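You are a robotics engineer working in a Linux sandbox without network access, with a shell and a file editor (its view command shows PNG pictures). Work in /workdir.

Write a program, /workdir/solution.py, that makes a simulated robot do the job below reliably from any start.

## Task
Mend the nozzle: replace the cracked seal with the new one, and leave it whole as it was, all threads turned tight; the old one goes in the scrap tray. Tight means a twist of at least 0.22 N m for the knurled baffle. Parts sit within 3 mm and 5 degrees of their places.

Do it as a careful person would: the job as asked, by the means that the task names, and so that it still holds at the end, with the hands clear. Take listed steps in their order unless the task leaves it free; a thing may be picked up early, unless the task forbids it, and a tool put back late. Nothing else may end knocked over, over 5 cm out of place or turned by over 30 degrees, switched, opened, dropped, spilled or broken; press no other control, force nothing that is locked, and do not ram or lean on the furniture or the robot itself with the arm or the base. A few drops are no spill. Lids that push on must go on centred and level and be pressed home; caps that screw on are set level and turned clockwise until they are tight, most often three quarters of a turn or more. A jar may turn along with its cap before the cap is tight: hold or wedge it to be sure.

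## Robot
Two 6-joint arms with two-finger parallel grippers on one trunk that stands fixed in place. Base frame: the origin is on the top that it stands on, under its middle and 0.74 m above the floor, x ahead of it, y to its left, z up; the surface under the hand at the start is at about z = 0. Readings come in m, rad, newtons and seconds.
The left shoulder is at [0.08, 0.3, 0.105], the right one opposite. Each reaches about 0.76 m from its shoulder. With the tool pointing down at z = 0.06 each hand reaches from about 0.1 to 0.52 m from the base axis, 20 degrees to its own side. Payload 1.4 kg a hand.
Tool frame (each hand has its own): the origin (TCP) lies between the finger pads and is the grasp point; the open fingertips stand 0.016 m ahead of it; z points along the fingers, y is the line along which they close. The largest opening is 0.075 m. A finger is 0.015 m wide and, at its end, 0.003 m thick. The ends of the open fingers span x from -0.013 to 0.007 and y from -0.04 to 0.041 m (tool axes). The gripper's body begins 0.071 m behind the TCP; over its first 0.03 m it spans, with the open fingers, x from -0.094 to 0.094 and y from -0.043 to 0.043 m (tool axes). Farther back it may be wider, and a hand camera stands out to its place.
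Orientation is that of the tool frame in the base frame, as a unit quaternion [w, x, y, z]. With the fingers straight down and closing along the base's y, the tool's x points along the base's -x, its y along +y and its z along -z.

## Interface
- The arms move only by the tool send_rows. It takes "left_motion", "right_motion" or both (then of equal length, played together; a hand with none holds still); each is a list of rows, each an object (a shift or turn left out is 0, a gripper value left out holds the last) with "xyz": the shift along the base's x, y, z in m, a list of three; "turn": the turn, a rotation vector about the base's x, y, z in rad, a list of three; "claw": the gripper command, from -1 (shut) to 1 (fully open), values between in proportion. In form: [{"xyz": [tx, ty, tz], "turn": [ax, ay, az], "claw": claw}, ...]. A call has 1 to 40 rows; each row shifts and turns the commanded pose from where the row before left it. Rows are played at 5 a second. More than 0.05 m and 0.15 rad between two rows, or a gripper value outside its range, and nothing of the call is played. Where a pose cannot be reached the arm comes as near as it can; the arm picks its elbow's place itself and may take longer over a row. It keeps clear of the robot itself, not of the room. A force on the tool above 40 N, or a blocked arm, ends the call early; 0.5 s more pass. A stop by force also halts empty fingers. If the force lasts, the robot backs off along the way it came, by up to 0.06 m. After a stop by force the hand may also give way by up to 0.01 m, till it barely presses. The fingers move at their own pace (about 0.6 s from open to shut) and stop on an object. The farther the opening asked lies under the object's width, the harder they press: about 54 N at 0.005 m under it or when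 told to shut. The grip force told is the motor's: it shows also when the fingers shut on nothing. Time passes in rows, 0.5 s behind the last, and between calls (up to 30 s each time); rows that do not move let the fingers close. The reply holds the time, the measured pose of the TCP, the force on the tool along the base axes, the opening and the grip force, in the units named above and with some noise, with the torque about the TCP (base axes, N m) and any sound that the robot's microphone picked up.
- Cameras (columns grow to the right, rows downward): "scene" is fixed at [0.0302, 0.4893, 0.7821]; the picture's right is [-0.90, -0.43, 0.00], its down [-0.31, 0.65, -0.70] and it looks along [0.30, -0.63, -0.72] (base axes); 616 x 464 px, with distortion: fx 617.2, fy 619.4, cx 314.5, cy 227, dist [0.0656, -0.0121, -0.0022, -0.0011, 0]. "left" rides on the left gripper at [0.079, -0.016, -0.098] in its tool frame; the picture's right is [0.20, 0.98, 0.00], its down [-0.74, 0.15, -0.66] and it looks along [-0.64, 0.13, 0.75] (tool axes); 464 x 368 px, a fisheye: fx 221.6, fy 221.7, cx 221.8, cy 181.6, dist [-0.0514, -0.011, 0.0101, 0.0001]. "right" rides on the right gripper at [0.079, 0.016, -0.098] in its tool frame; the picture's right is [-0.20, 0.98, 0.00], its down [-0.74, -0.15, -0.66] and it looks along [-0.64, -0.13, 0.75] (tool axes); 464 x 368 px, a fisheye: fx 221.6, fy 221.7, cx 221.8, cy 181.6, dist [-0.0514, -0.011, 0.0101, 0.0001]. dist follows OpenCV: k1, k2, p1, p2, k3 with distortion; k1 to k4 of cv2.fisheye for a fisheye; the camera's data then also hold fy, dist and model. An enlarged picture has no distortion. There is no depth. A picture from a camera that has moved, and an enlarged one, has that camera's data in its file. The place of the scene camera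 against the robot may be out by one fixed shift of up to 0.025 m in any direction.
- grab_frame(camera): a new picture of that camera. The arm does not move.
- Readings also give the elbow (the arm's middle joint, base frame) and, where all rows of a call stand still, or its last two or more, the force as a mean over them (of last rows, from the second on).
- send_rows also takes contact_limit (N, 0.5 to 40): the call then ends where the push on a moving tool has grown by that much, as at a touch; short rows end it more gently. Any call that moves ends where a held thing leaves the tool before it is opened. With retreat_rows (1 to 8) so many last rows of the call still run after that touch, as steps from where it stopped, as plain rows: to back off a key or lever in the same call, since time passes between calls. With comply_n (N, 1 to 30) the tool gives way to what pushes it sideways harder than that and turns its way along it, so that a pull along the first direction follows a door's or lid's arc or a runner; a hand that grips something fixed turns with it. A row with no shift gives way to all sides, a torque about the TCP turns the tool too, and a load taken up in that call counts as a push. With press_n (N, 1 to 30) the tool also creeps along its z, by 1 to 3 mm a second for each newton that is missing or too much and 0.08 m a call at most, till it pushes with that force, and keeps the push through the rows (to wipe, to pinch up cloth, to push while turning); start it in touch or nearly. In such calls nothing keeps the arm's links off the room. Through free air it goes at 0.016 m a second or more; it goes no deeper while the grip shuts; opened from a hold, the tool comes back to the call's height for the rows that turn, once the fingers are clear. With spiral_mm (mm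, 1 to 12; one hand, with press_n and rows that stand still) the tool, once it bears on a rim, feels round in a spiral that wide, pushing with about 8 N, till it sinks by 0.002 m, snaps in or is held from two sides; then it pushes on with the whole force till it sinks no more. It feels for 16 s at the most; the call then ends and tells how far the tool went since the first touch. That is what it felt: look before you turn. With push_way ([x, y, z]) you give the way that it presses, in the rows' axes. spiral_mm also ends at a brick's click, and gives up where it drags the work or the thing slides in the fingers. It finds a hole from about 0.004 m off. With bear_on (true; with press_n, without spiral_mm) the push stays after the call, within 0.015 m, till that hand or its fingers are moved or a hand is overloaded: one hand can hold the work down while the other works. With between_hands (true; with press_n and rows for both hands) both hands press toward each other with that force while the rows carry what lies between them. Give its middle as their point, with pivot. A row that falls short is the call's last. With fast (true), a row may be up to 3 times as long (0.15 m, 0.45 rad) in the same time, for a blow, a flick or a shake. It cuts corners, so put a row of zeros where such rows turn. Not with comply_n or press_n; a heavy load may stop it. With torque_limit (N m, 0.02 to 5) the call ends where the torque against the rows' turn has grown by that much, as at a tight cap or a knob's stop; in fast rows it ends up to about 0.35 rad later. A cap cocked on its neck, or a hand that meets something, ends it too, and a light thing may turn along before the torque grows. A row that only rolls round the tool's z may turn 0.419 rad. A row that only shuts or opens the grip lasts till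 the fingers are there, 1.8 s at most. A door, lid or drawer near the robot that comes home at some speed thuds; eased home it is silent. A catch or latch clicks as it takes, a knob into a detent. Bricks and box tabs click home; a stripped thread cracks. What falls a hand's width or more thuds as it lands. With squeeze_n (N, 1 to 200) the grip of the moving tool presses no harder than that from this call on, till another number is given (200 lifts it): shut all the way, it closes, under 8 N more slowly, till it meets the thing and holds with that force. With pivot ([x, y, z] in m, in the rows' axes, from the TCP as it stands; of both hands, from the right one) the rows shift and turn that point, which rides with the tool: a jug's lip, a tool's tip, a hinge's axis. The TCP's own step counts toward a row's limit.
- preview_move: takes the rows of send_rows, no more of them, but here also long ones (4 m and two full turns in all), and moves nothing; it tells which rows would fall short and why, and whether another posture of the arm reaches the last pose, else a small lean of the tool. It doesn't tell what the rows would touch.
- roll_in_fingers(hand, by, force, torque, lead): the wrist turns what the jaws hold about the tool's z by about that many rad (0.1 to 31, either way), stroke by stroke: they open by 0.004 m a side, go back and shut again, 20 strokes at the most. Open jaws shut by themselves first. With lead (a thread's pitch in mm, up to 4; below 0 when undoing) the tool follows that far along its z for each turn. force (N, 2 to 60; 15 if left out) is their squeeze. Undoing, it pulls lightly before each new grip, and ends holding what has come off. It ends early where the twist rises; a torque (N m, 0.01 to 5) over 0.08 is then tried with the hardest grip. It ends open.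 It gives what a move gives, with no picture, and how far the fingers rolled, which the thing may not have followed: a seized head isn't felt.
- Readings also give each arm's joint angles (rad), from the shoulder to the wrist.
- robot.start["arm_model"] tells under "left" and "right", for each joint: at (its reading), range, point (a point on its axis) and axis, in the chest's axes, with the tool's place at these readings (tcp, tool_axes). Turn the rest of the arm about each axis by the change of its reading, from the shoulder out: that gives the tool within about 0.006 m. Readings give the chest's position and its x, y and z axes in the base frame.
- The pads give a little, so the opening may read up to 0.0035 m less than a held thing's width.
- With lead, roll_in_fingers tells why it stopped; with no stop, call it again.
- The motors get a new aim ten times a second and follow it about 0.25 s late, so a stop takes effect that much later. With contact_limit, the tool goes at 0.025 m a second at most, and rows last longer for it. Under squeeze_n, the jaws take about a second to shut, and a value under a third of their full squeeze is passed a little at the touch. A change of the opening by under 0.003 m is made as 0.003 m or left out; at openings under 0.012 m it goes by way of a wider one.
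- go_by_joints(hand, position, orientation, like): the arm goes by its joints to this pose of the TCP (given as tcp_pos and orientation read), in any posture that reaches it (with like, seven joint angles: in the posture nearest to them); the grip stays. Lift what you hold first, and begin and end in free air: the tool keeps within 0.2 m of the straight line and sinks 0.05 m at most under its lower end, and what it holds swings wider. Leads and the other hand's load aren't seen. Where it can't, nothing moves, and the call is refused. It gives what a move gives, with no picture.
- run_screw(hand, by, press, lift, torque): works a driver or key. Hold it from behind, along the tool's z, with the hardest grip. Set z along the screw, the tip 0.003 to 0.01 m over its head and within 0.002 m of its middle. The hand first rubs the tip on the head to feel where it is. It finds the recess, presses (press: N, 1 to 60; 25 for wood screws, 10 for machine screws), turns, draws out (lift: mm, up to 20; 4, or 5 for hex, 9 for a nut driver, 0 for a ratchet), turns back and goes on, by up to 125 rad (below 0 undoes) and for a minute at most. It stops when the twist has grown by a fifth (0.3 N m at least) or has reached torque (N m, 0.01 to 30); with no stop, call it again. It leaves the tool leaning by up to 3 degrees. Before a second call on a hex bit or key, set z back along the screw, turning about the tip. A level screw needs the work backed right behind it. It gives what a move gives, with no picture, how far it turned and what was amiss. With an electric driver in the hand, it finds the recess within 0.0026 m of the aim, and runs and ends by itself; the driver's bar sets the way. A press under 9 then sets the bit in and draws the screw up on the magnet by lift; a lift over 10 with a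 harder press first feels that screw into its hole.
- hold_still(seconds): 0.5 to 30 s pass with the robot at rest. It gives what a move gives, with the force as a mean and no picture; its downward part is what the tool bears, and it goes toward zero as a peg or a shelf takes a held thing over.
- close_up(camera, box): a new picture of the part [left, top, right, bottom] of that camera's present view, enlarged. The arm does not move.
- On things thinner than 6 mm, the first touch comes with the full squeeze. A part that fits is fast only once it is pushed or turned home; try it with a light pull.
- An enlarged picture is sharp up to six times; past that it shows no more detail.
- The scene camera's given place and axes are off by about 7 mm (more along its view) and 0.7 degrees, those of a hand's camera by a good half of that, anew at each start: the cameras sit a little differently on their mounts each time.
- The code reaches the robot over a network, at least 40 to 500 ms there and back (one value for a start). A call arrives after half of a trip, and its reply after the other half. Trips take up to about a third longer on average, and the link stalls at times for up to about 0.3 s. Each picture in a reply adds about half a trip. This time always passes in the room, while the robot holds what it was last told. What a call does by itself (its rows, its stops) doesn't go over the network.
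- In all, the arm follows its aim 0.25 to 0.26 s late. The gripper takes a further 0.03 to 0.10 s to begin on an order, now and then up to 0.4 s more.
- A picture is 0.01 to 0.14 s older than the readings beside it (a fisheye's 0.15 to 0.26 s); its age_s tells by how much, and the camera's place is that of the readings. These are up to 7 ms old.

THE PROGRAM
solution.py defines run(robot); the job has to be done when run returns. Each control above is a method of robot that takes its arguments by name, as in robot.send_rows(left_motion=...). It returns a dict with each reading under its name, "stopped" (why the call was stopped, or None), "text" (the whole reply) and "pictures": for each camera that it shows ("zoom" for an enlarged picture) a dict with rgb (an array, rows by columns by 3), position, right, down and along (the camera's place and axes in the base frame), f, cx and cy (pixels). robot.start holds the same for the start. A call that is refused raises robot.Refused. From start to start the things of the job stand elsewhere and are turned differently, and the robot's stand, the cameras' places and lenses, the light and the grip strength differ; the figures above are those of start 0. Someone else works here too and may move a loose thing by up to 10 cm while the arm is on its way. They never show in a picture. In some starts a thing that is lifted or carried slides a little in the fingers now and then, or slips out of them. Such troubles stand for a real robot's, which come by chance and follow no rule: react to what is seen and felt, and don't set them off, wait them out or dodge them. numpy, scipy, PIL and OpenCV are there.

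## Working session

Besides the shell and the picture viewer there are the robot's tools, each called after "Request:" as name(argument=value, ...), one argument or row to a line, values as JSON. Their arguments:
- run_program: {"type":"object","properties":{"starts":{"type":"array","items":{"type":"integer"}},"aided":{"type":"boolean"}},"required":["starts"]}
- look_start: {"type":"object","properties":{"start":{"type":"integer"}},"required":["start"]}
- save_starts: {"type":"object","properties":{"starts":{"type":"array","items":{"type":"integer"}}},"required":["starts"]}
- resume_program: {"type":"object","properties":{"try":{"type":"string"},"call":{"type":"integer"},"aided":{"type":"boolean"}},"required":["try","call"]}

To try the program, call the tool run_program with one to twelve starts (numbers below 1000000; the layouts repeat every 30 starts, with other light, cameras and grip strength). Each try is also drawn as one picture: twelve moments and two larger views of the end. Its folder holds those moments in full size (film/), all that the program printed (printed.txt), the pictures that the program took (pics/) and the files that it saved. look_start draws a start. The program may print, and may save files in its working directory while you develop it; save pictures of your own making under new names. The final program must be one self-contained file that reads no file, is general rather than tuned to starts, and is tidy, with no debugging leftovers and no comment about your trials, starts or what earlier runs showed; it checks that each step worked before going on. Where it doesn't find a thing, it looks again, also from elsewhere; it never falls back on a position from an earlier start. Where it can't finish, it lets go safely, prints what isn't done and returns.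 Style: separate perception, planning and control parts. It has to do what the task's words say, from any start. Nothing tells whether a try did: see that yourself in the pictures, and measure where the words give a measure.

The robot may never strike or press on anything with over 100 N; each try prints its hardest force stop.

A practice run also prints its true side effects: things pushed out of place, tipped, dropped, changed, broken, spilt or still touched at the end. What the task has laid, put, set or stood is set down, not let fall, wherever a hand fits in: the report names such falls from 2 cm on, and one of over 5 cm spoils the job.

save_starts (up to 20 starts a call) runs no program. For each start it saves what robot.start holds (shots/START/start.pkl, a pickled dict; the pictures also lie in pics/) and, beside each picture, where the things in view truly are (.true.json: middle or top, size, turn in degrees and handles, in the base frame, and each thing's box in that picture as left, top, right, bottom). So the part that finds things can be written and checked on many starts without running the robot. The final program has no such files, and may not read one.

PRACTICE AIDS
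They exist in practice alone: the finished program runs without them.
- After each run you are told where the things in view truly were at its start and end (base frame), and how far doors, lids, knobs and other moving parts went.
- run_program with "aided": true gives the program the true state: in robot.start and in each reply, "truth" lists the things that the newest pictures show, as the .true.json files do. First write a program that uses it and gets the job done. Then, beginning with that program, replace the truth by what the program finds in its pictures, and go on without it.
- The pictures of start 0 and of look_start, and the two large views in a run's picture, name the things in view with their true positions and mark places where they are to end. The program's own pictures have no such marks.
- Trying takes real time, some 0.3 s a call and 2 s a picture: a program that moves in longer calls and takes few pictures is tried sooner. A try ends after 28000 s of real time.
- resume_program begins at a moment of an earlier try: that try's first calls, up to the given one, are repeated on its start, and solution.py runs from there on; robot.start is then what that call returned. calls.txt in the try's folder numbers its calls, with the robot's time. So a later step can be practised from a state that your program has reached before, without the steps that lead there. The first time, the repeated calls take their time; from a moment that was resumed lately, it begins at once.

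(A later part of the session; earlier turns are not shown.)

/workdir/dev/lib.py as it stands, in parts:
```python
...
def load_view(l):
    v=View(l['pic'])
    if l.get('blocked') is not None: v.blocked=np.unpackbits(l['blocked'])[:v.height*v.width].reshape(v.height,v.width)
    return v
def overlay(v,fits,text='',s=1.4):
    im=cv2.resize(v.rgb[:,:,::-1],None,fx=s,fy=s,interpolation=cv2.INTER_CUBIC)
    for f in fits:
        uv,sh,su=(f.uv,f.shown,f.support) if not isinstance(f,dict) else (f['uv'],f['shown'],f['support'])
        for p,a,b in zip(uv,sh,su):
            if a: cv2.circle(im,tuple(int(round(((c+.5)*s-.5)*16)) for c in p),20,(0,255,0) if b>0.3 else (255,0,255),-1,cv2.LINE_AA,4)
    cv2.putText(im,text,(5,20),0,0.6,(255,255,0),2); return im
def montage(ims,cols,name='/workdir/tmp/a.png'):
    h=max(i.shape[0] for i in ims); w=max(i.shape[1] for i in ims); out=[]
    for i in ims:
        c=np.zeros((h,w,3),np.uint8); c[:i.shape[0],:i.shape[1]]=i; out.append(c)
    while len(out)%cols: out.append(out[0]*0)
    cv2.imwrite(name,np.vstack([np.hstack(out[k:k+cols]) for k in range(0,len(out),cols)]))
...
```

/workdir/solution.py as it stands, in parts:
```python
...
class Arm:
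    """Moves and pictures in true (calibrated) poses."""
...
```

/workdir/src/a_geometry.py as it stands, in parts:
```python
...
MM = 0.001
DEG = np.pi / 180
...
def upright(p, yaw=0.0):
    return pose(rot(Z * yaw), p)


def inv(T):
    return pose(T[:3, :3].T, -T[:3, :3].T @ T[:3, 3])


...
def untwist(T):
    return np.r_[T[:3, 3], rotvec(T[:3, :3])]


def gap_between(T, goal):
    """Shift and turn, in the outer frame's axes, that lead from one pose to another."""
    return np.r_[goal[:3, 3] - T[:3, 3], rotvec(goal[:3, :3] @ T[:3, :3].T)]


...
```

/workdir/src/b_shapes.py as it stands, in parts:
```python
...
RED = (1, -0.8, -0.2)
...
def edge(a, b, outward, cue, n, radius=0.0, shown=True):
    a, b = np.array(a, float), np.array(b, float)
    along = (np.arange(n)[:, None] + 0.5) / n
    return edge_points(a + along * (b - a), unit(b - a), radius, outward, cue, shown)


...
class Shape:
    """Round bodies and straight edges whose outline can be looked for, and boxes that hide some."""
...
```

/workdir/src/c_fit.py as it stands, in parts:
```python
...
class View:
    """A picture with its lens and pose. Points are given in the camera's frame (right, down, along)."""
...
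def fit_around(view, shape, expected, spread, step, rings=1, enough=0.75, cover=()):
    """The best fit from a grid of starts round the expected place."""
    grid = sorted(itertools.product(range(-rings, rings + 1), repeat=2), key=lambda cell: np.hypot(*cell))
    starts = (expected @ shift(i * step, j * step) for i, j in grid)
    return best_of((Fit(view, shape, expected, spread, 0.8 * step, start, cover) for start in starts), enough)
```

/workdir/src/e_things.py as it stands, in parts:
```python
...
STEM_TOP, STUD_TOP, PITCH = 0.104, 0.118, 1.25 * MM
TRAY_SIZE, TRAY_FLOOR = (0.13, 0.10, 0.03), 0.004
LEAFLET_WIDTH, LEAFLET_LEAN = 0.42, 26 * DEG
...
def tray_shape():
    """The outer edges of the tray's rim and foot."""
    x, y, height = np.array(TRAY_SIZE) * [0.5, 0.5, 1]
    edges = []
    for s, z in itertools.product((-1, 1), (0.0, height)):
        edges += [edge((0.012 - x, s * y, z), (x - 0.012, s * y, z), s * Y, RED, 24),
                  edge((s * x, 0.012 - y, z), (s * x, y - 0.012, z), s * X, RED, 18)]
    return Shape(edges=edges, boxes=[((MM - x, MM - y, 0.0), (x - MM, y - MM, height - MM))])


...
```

View /workdir/tmp/a.png

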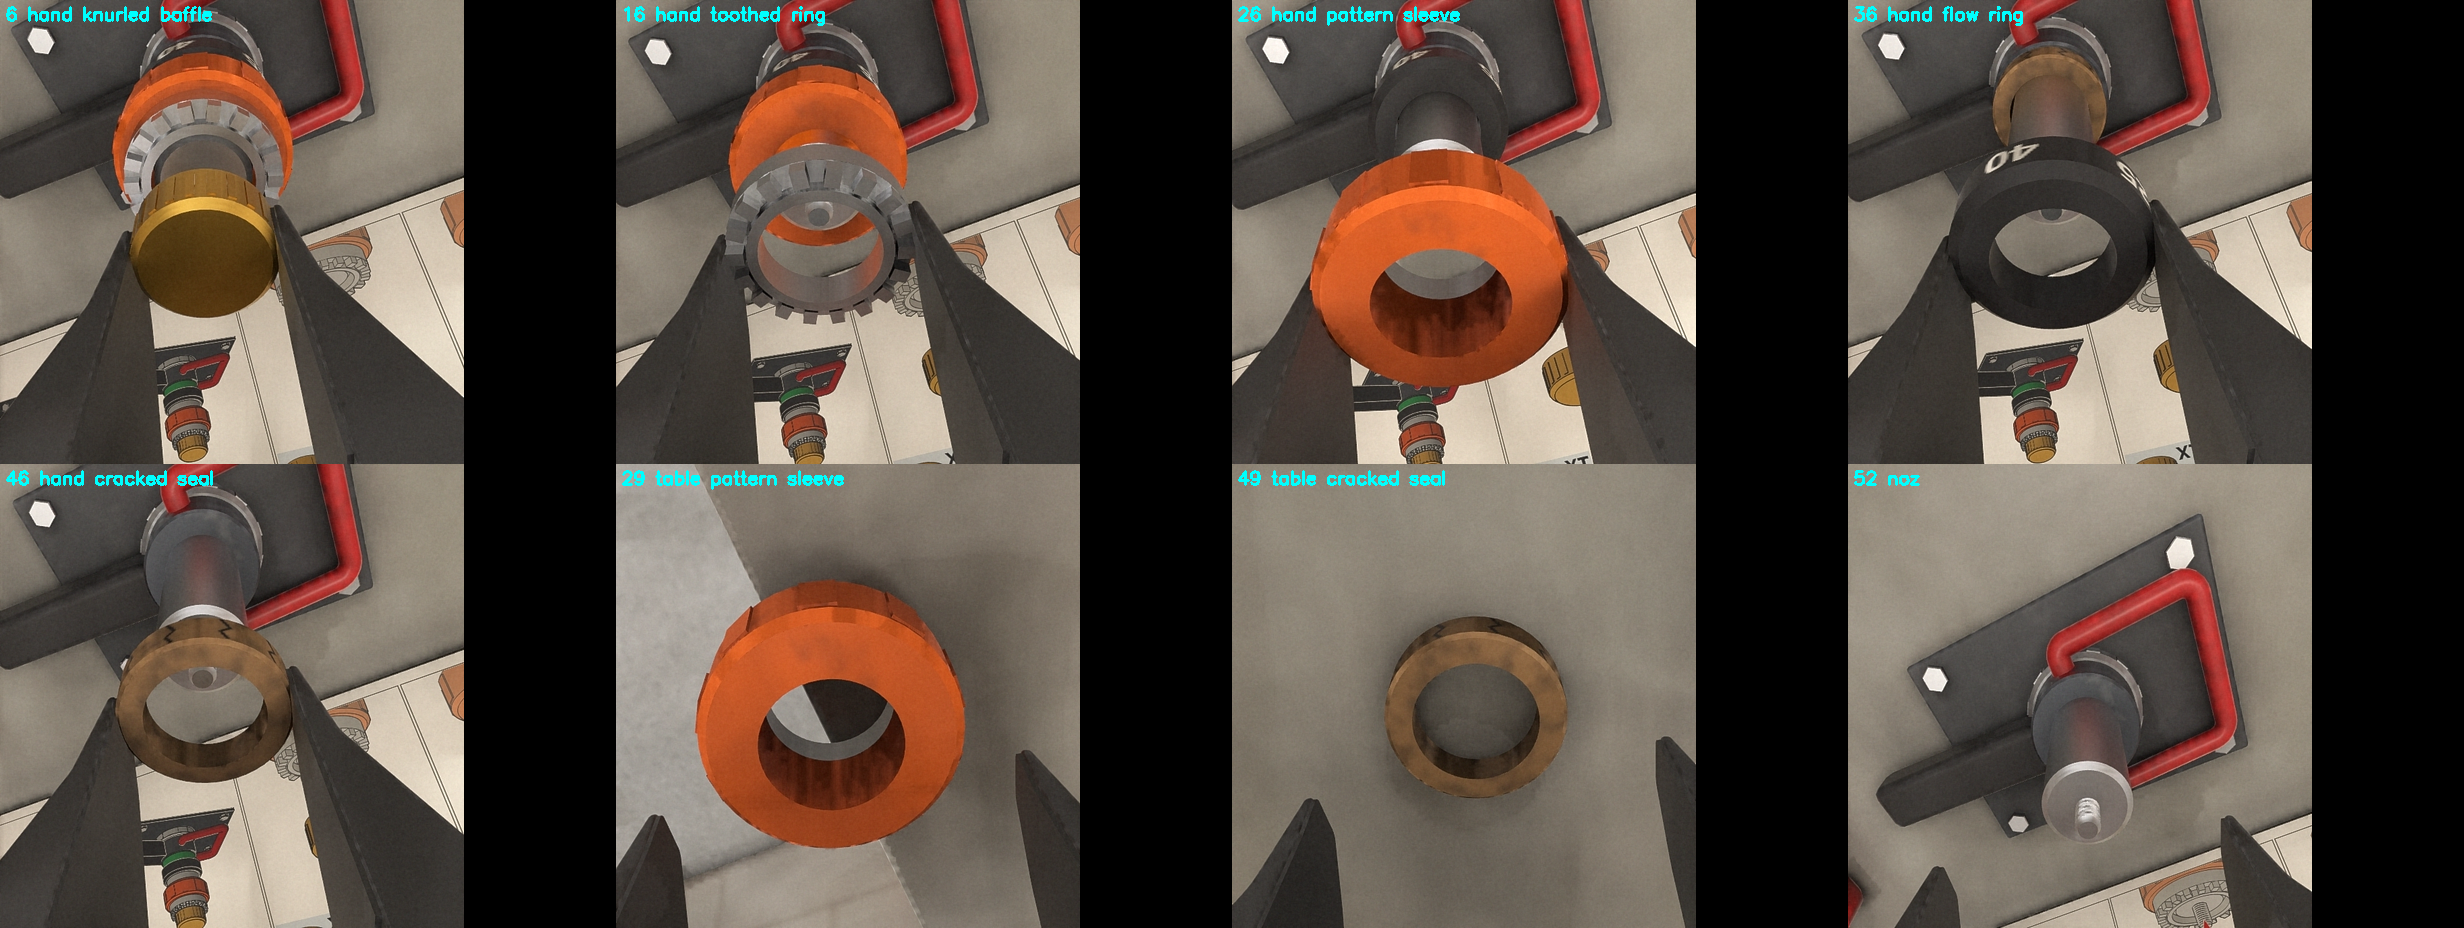

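```bash
cd /workdir; git init -q 2>/dev/null; printf 'runs\nshots\ntmp\npics\nstart0\n__pycache__\n' > .gitignore
cat > tmp/q1.py <<'E'
exec(open('/workdir/dev/lib.py').read())
OUT=pickle.load(open('tmp/survey.pkl','rb'))
for n,L in list(OUT.items())[:4]:
    st=L[-1]['start']
    class R: start=st
    a=Arm(R,'right'); m=a.calibration.given_mount
    print(n,np.array([gap_between(l['read']@m,View(l['pic']).pose)*np.r_[[1e3]*3,[57]*3] for l in L[:-1]]).std(0), [l['pic'].get('age_s') for l in L[:3]])
print(a.chain.range,a.chain.points,st['left_tcp_pos'])
print(st['text'][:1500])
for k,t in L[-1]['truth'].items(): print(k,t)
E
python3 tmp/q1.py; grep -n "pull\|truth" runs/011_start3/printed.txt | head -30 | cut -c1-330
```

```text
0 [0.287 0.486 0.422 0.169 0.118 0.057] [0.192, 0.187, 0.175]
2 [0.256 0.21  0.41  0.108 0.089 0.064] [0.178, 0.18, 0.181]
10 [0.318 0.244 0.391 0.105 0.117 0.068] [0.158, 0.156, 0.171]
14 [0.572 0.344 0.585 0.165 0.198 0.062] [0.189, 0.186, 0.202]
[[-2.583  3.019]
 [-1.536  2.059]
 [ 0.035  3.054]
 [-1.536  1.536]
 [ 0.035  3.107]
 [-2.059  2.059]] [[ 0.06  -0.3    0.064]
 [ 0.08  -0.3    0.105]
 [ 0.191 -0.299  0.344]
 [ 0.442 -0.298  0.371]
 [ 0.482 -0.298  0.297]
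 [ 0.443 -0.298  0.262]] [0.3086, 0.297, 0.1296]
time_s: 0.0
left_tcp_pos: [0.3086, 0.297, 0.1296]
left_orientation: [0.004, -0.003, 1.0, -0.003]
left_force: [-1.4, 0.4, 0.1]
left_torque: [-0.01, 0.03, 0.02]
left_finger_gap: 0.0749
left_grasp_force: 0.1
left_joint angles: [0.005, 0.072, 0.0, 1.733, 1.332, 1.564, 0.012]
left_elbow: [0.0991, 0.2998, 0.3679]
right_tcp_pos: [0.3999, -0.2965, 0.1308]
right_orientation: [0.004, 0.003, 1.0, 0.004]
right_force: [-1.6, 1.2, -0.7]
right_torque: [0.0, -0.02, 0.01]
right_finger_gap: 0.0749
right_grasp_force: 0.0
right_joint angles: [0.005, 0.435, 0.0, 1.271, 1.428, 1.562, 0.012]
right_elbow: [0.191, -0.299, 0.3449]
chest position: [-0.0002, -0.0, 0.1048]
chest axes: [[1.0, 0.0, 0.0], [0.0, 1.0, 0.0], [0.0, 0.0, 1.0]]
new seal {'name': 'new seal', 'centre': [0.368, -0.246, 0.006], 'size': [0.045, 0.045, 0.011], 'yaw': -36.0, 'tilt': 0, 'foot_top_z': [0.0, 0.011]}
flow ring {'name': 'flow ring', 'centre': [0.315, -0.131, 0.054], 'size': [0.052, 0.052, 0.015], 'yaw': -45.0, 'tilt': 0, 'foot_top_z': [0.047, 0.062]}
pattern sleeve {'name': 'pattern sleeve', 'centre': [0.315, -0.131, 0.078], 'size': [0.057, 0.057, 0.032], 'yaw': -45.0, 'tilt': 0, 'foot_top_z': [0.062, 0.094]}
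toothed ring {'name': 'toothed ring', 'centre': [0.315, -0.131, 0.1], 'size': [0.048, 0.048, 0.012], 'yaw': -45.0, 'tilt': 0, 'foot_top_z': [0.094, 0.106]}
knurled baffle {'name': 'knurled baffle', 'centre': [0.315, -0.131, 0.114], 'size': [0.037, 0.037, 0.016], 'yaw': -45.0, 'tilt': 0, 'foot_top_z': [0.106, 0.122]}
cracked seal {'name': 'cracked seal', 'centre': [0.315, -0.131, 0.042], 'size': [0.045, 0.045, 0.011], 'yaw': -45.0, 'tilt': 0, 'foot_top_z': [0.036, 0.047]}
scrap tray {'name': 'scrap tray', 'centre': [0.488, -0.297, 0.015], 'size': [0.13, 0.1, 0.03], 'yaw': -45.0, 'tilt': 0, 'foot_top_z': [0.0, 0.03]}
leaflet {'name': 'leaflet', 'centre': [0.507, 0.064, 0.133], 'size': [0.42, 0.193, 0.265], 'yaw': -65.0, 'tilt': 0, 'foot_top_z': [0.0, 0.265]}
7:pull0      p[ -0.6  -0.2 124.3] tilt[-0.7 -1. ] yaw 106.2 f[0.3 2.4 1.4] tq[ 0.07 -0.36  0.09] gap 36.3 gf 38.9 q5 1.36 q7 -1.13 stopped in row 3 (right hand): the force on the tool changed by as much as was asked; the commanded pose now lies on the row's line, as far along as the tool got ["stopped in row 3 (right hand): the 
8:   truth knurled baffle ([0.315, -0.131, 0.114], 101.0, 0)
9:pull1      p[ -0.7   0.4 125.6] tilt[-1.1 -1. ] yaw 106.8 f[2.2 1.9 0.1] tq[-0.03 -0.14 -0.06] gap 36.0 gf 38.5 q5 1.37 q7 -1.14 stopped in row 3 (right hand): the force on the tool changed by as much as was asked; the commanded pose now lies on the row's line, as far along as the tool got ["stopped in row 3 (right hand): the 
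10:   truth knurled baffle ([0.315, -0.131, 0.115], -113.0, 0)
11:pull2      p[ -0.3  -0.2 127.3] tilt[-0.5 -1.2] yaw 106.5 f[1.1 3.1 1.4] tq[-0.09 -0.26 -0.05] gap 35.4 gf 38.3 q5 1.37 q7 -1.13 stopped in row 3 (right hand): the force on the tool changed by as much as was asked; the commanded pose now lies on the row's line, as far along as the tool got ["stopped in row 3 (right hand): the
12:   truth knurled baffle ([0.315, -0.131, 0.115], 33.0, 0)
13:pull3      p[ -0.5  -0.8 126.6] tilt[-0.7 -1.2] yaw 106.5 f[1.8 1.7 1.6] tq[ 0.05 -0.23  0.06] gap 35.4 gf 37.0 q5 1.37 q7 -1.13 stopped in row 3 (right hand): the force on the tool changed by as much as was asked; the commanded pose now lies on the row's line, as far along as the tool got ["stopped in row 3 (right hand): the
14:   truth knurled baffle ([0.315, -0.131, 0.116], -178.0, 0)
15:pull4      p[ -1.    0.  127.5] tilt[-0.7 -0.9] yaw 106.8 f[3.4 4.3 2.5] tq[-0.06 -0.01 -0.05] gap 35.4 gf 39.4 q5 1.37 q7 -1.13 stopped in row 3 (right hand): the force on the tool changed by as much as was asked; the commanded pose now lies on the row's line, as far along as the tool got ["stopped in row 3 (right hand): the
16:   truth knurled baffle ([0.315, -0.131, 0.116], -29.0, 0)
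17:pull5      p[ -0.5  -0.  128.3] tilt[-0.7 -1.4] yaw 106.2 f[0.8 1.  0.1] tq[ 0.09 -0.29  0.04] gap 35.4 gf 38.9 q5 1.38 q7 -1.12 stopped in row 3 (right hand): the force on the tool changed by as much as was asked; the commanded pose now lies on the row's line, as far along as the tool got ["stopped in row 3 (right hand): the
18:   truth knurled baffle ([0.315, -0.131, 0.117], 121.0, 0)
19:pull6      p[ -1.    0.3 128.3] tilt[-0.4 -0.8] yaw 107.5 f[ 0.  -1.7  0. ] tq[ 0.16 -0.27  0.02] gap 35.4 gf 39.3 q5 1.37 q7 -1.15 stopped in row 3 (right hand): the force on the tool changed by as much as was asked; the commanded pose now lies on the row's line, as far along as the tool got ["stopped in row 3 (right hand): 
20:   truth knurled baffle ([0.315, -0.131, 0.117], -89.0, 0)
21:pull7      p[ -0.1  -0.5 129.3] tilt[-0.7 -0.7] yaw 106.8 f[1.  2.2 0.6] tq[ 0.06 -0.37 -0.01] gap 35.4 gf 39.2 q5 1.38 q7 -1.14 stopped in row 3 (right hand): the force on the tool changed by as much as was asked; the commanded pose now lies on the row's line, as far along as the tool got ["stopped in row 3 (right hand): the
22:   truth knurled baffle ([0.315, -0.131, 0.118], 61.0, 0)
23:pull8      p[ -0.3  -0.3 129. ] tilt[-0.2 -0.4] yaw 106.9 f[1.9 2.4 1.6] tq[ 0.13 -0.23 -0.04] gap 35.4 gf 39.1 q5 1.36 q7 -1.14 stopped in row 3 (right hand): the force on the tool changed by as much as was asked; the commanded pose now lies on the row's line, as far along as the tool got ["stopped in row 3 (right hand): the
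24:   truth knurled baffle ([0.315, -0.131, 0.119], -148.0, 0)
25:pull9      p[  0.4  -0.3 133.5] tilt[-0.5 -0.3] yaw 107.6 f[-3.9 -3.1 -3.5] tq[ 0.01 -0.03 -0.01] gap 35.4 gf 39.4 q5 1.39 q7 -1.16  
26:   truth knurled baffle ([0.315, -0.13, 0.122], 2.0, 1)
28:   truth knurled baffle ([0.317, -0.13, 0.135], -72.0, 1)
31:   truth knurled baffle ([0.222, -0.548, 0.008], -163.0, 1)
32:   truth knurled baffle ([0.609, -0.163, -0.732], 73.0, 180)
40:   truth toothed ring ([0.313, -0.131, 0.132], -45.0, 0)
43:   truth toothed ring ([0.129, -0.59, 0.002], -156.0, 2)
44:   truth toothed ring ([0.129, -0.589, -0.734], -156.0, 0)
54:   truth pattern sleeve ([0.314, -0.131, 0.144], -45.0, 0)
57:   truth pattern sleeve ([0.167, -0.463, 0.016], -135.0, 2)
58:   truth pattern sleeve ([0.168, -0.462, 0.016], -135.0, 0)
70:   truth flow ring ([0.314, -0.131, 0.136], -45.0, 0)
```

```bash
cd /workdir; python3 - <<'E'
import re
s=open('src/e_things.py').read()
s=s.replace('''    """The outer edges of the tray's rim and foot."""
    x, y, height = np.array(TRAY_SIZE) * [0.5, 0.5, 1]
    edges = []
    for s, z in itertools.product((-1, 1), (0.0, height)):
        edges += [edge((0.012 - x, s * y, z), (x - 0.012, s * y, z), s * Y, RED, 24),
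                  edge((s * x, 0.012 - y, z), (s * x, y - 0.012, z), s * X, RED, 18)]
    return Shape(edges=edges, boxes=[((MM - x, MM - y, 0.0), (x - MM, y - MM, height - MM))])
''','''    """The outer edges of the tray's rim and of its narrower foot."""
    edges = []
    for s, (z, inset) in itertools.product((-1, 1), ((0.0, TRAY_TAPER), (TRAY_SIZE[2], 0.0))):
        x, y = TRAY_SIZE[:2] / 2 - inset
        edges += [edge((0.012 - x, s * y, z), (x - 0.012, s * y, z), s * Y, RED, 24),
                  edge((s * x, 0.012 - y, z), (s * x, y - 0.012, z), s * X, RED, 18)]
    x, y = TRAY_SIZE[:2] / 2 - TRAY_TAPER - 0.5 * MM
    return Shape(edges=edges, boxes=[((-x, -y, 0.0), (x, y, TRAY_SIZE[2] - MM))])
''')
s=s.replace("TRAY_SIZE, TRAY_FLOOR = (0.13, 0.10, 0.03), 0.004","TRAY_SIZE, TRAY_FLOOR, TRAY_TAPER = np.array([0.13, 0.10, 0.03]), 0.004, 0.003")
open('src/e_things.py','w').write(s)
E
cat > tmp/c5.py <<'E'
exec(open('/workdir/dev/lib.py').read())
OUT=pickle.load(open('tmp/survey.pkl','rb')); ims=[]
for TRAY_TAPER in (0.001,0.002,0.003,0.004,0.005):
  sh=tray_shape(); R=[]
  for n,L in OUT.items():
    if n==0: continue
    t=L[-1]['truth']['scrap tray']; C=upright([*t['centre'][:2],0],t['yaw']*DEG)
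    l=[l for l in L if l['tag']=='scrap tray'][0]; v=load_view(l); v.pose=l['cam']
    f=fit_around(v,sh,C,[.02,.02,.002,.008,.008,.1],.008); R.append(np.r_[f.score,untwist(inv(C)@f.place)*np.r_[[1e3]*3,[57]*3]])
    if n in(2,15,24) and TRAY_TAPER==0.003: ims.append(overlay(v,[f],s=1.2))
  print(TRAY_TAPER,np.mean(R,0),np.std(R,0))
montage(ims,3)
E
python3 tmp/c5.py
```

```text
0.001 [ 0.706  0.454 -1.471 -0.468 -0.088 -0.203 -0.274] [0.072 1.19  1.33  0.848 0.451 0.333 0.468]
0.002 [ 0.764  0.362 -1.255 -0.771  0.143 -0.413 -0.297] [0.058 1.23  1.554 1.491 0.465 0.362 0.517]
0.003 [ 0.818  0.266 -1.458 -0.36  -0.09  -0.331 -0.229] [0.075 1.345 1.387 1.047 0.481 0.305 0.473]
0.004 [ 0.811  0.082 -1.818  0.05  -0.412 -0.255 -0.36 ] [0.086 1.431 1.274 0.498 0.542 0.241 0.459]
0.005 [ 0.746 -0.624 -2.134  0.817 -0.236 -0.277 -0.349] [0.076 2.291 1.754 1.967 0.516 0.446 0.396]
```

View /workdir/tmp/a.png

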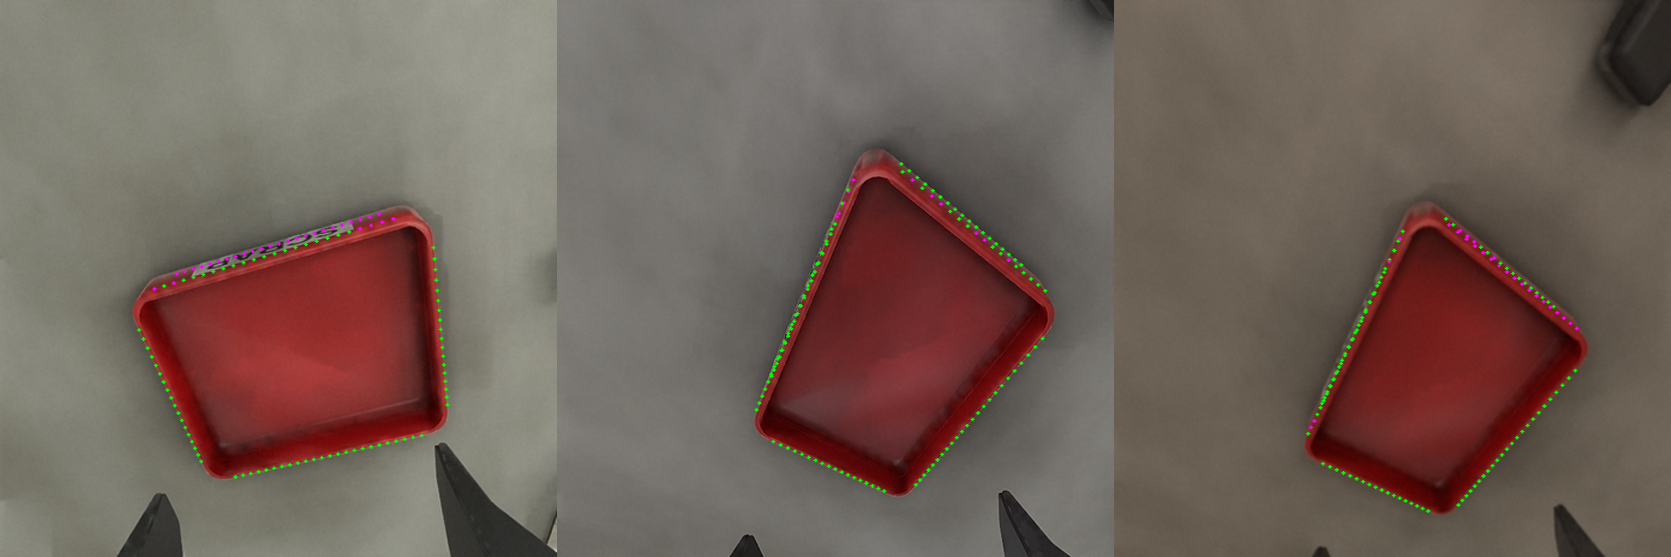

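```bash
cd /workdir; sed -i 's/0.004, 0.003$/0.004, 0.0035/' src/e_things.py; cat dev/e6.py | tail -14; cut -c1-420 runs/010_start29/printed.txt | tail -22; grep -c . runs/010_start29/calls.txt; grep roll runs/0*/calls.txt | head
```

```text
    f=best_fit(v,nozzle_shape(stack),T,S,starts_around(T,.016,.008) if first else [T],reaches=(14,10,6,4,3,2,2) if first else (8,5,3,2,2))
    old=a.tool; c.learn(fn,f,slack_only); d=gap_between(old,a.tool)
    print(tag,round(f.score,2),np.round([f.score_of(i) for i in range(len(stack))],2),'tool moved',(d[:3]*1000).round(1),(d[3:]/DEG).round(2),'dq',(c.state[:6]/DEG).round(2),'noz',c.nozzle()[:3,3])
    keep(tag,v,uv=f.uv,shown=f.shown,support=f.support,T=f.T,gap=a.opening,mount=c.mount())
def calibrate(robot):
    a=Arm(robot,'right'); c=a.calibration; t=truth(robot.start,'knurled baffle')
    c.first_nozzle=upright([*t['centre'][:2],0],t['yaw']*DEG); N=c.nozzle()[:3,3]; yaw=a.bearing(N); c.covariance[18:,18:]=np.diag([1e-6,1e-6,1e-6,1e-4])
    a.follow([hand_at([0.27,-0.3,0.16],0)]); learn_mount(a)
    stack=[OLD_SEAL,FLOW_RING,SLEEVE,TOOTHED_RING,BAFFLE]; e=rot(Z*yaw)[:,0]
    for k,(r,z,dy) in enumerate(((-.04,.165,0),(-.02,.16,-1.0),(-.02,.16,1.0),(-.09,.10,0),(-0.02,.155,0))):
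        if k in (3,4): a.follow([hand_at(N-.09*e+Z*.16,yaw)])
        a.follow([hand_at(N+r*e+Z*z,yaw+dy)]); see_nozzle(a,stack,k==0); N=c.nozzle()[:3,3]
    c.freeze()
    return a,stack,N,yaw
{'name': 'knurled baffle', 'centre': [0.23, -0.115, 0.115], 'size': [0.037, 0.037, 0.016], 'yaw': 11.0, 'tilt': 0, 'foot_top_z': [0.107, 0.123]}
pull       p[ -0.5  -0.  126.1] tilt[-0.3 -0.1] yaw 94.0 f[-5.2 -3.8 -4.9] tq[ 0.04 -0.51 -0.07] gap 36.0 gf 35.8 q5 1.37 q7 -0.68  
{'name': 'knurled baffle', 'centre': [0.23, -0.115, 0.115], 'size': [0.037, 0.037, 0.016], 'yaw': 12.0, 'tilt': 0, 'foot_top_z': [0.107, 0.124]}
regrip     p[  0.4   0.2 125.5] tilt[ 0.1 -0. ] yaw 2.0 f[-2.8 -4.   0.3] tq[ 0.32 -0.03 -0.09] gap 36.0 gf 35.9 q5 1.36 q7 0.72  
turn5      p[ -0.    0.9 125.3] tilt[0.2 0.3] yaw 45.8 f[-2.7 -0.5  3.2] tq[-0.17 -0.12 -0.06] gap 36.0 gf 35.6 q5 1.36 q7 0.06  
turn5      p[ -0.6   0.9 126.2] tilt[0. 0.] yaw 93.0 f[-0.5  3.1  6.8] tq[ 0.17 -0.36 -0.06] gap 35.7 gf 35.5 q5 1.36 q7 -0.66  
{'name': 'knurled baffle', 'centre': [0.23, -0.115, 0.116], 'size': [0.037, 0.037, 0.016], 'yaw': 104.0, 'tilt': 0, 'foot_top_z': [0.108, 0.124]}
pull       p[ -0.7   0.8 126.3] tilt[-0.1  0. ] yaw 94.1 f[-0.5  3.1  4.1] tq[ 0.15 -0.44 -0.08] gap 35.7 gf 35.7 q5 1.36 q7 -0.68  
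{'name': 'knurled baffle', 'centre': [0.23, -0.115, 0.116], 'size': [0.037, 0.037, 0.016], 'yaw': 105.0, 'tilt': 0, 'foot_top_z': [0.108, 0.124]}
regrip     p[  1.5   0.2 124.8] tilt[ 0.2 -0. ] yaw 1.9 f[4.4 2.9 1.8] tq[ 0.22  0.16 -0.06] gap 35.3 gf 36.0 q5 1.36 q7 0.72  
turn6      p[  0.7   1.3 124.7] tilt[0.3 0.1] yaw 45.6 f[-6.5 -3.3 -0.7] tq[-0.1  -0.43 -0.09] gap 35.3 gf 35.9 q5 1.36 q7 0.06  
turn6      p[ -0.8   1.3 125.9] tilt[-0.2  0.6] yaw 93.1 f[0.  1.5 2.2] tq[ 0.35 -0.55 -0.06] gap 35.3 gf 36.4 q5 1.35 q7 -0.67  
{'name': 'knurled baffle', 'centre': [0.23, -0.115, 0.116], 'size': [0.037, 0.037, 0.016], 'yaw': -162.0, 'tilt': 0, 'foot_top_z': [0.108, 0.124]}
pull       p[ -1.    1.2 126.1] tilt[-0.1  0.5] yaw 94.1 f[-3.7 -1.9 -1.2] tq[ 0.22 -0.54 -0.1 ] gap 35.3 gf 36.1 q5 1.36 q7 -0.68  
{'name': 'knurled baffle', 'centre': [0.23, -0.115, 0.116], 'size': [0.037, 0.037, 0.016], 'yaw': -162.0, 'tilt': 0, 'foot_top_z': [0.108, 0.124]}
regrip     p[  1.3   0.4 124.4] tilt[ 0.1 -0.3] yaw 2.0 f[ 0.1  0.3 -0.2] tq[-0.4   0.08  0.01] gap 35.3 gf 37.1 q5 1.36 q7 0.72  
turn7      p[  0.6   0.8 124.4] tilt[-0.   0.1] yaw 45.4 f[-6.9 -2.8 -3.2] tq[-0.39 -0.48 -0.09] gap 35.3 gf 37.0 q5 1.36 q7 0.06  
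turn7      p[ -0.8   1.4 125.5] tilt[-0.1  0.2] yaw 93.1 f[-1.1  3.3  0.5] tq[ 0.04 -0.71 -0.07] gap 35.3 gf 37.3 q5 1.36 q7 -0.66  
{'name': 'knurled baffle', 'centre': [0.23, -0.115, 0.116], 'size': [0.037, 0.037, 0.016], 'yaw': -71.0, 'tilt': 0, 'foot_top_z': [0.108, 0.124]}
pull       p[ -0.4   0.9 125.7] tilt[-0.4  0.2] yaw 93.9 f[-6.  -1.3 -3.6] tq[-0.11 -0.75 -0.08] gap 35.3 gf 37.6 q5 1.36 q7 -0.68  
{'name': 'knurled baffle', 'centre': [0.23, -0.115, 0.116], 'size': [0.037, 0.037, 0.016], 'yaw': -70.0, 'tilt': 0, 'foot_top_z': [0.108, 0.125]}
regrip     p[  0.1  -0.4 124.7] tilt[0.  0.2] yaw 1.6 f[-4.7 -1.2  0.1] tq[ 0.01 -0.11 -0.02] gap 35.7 gf 37.1 q5 1.36 q7 0.72  
138
```

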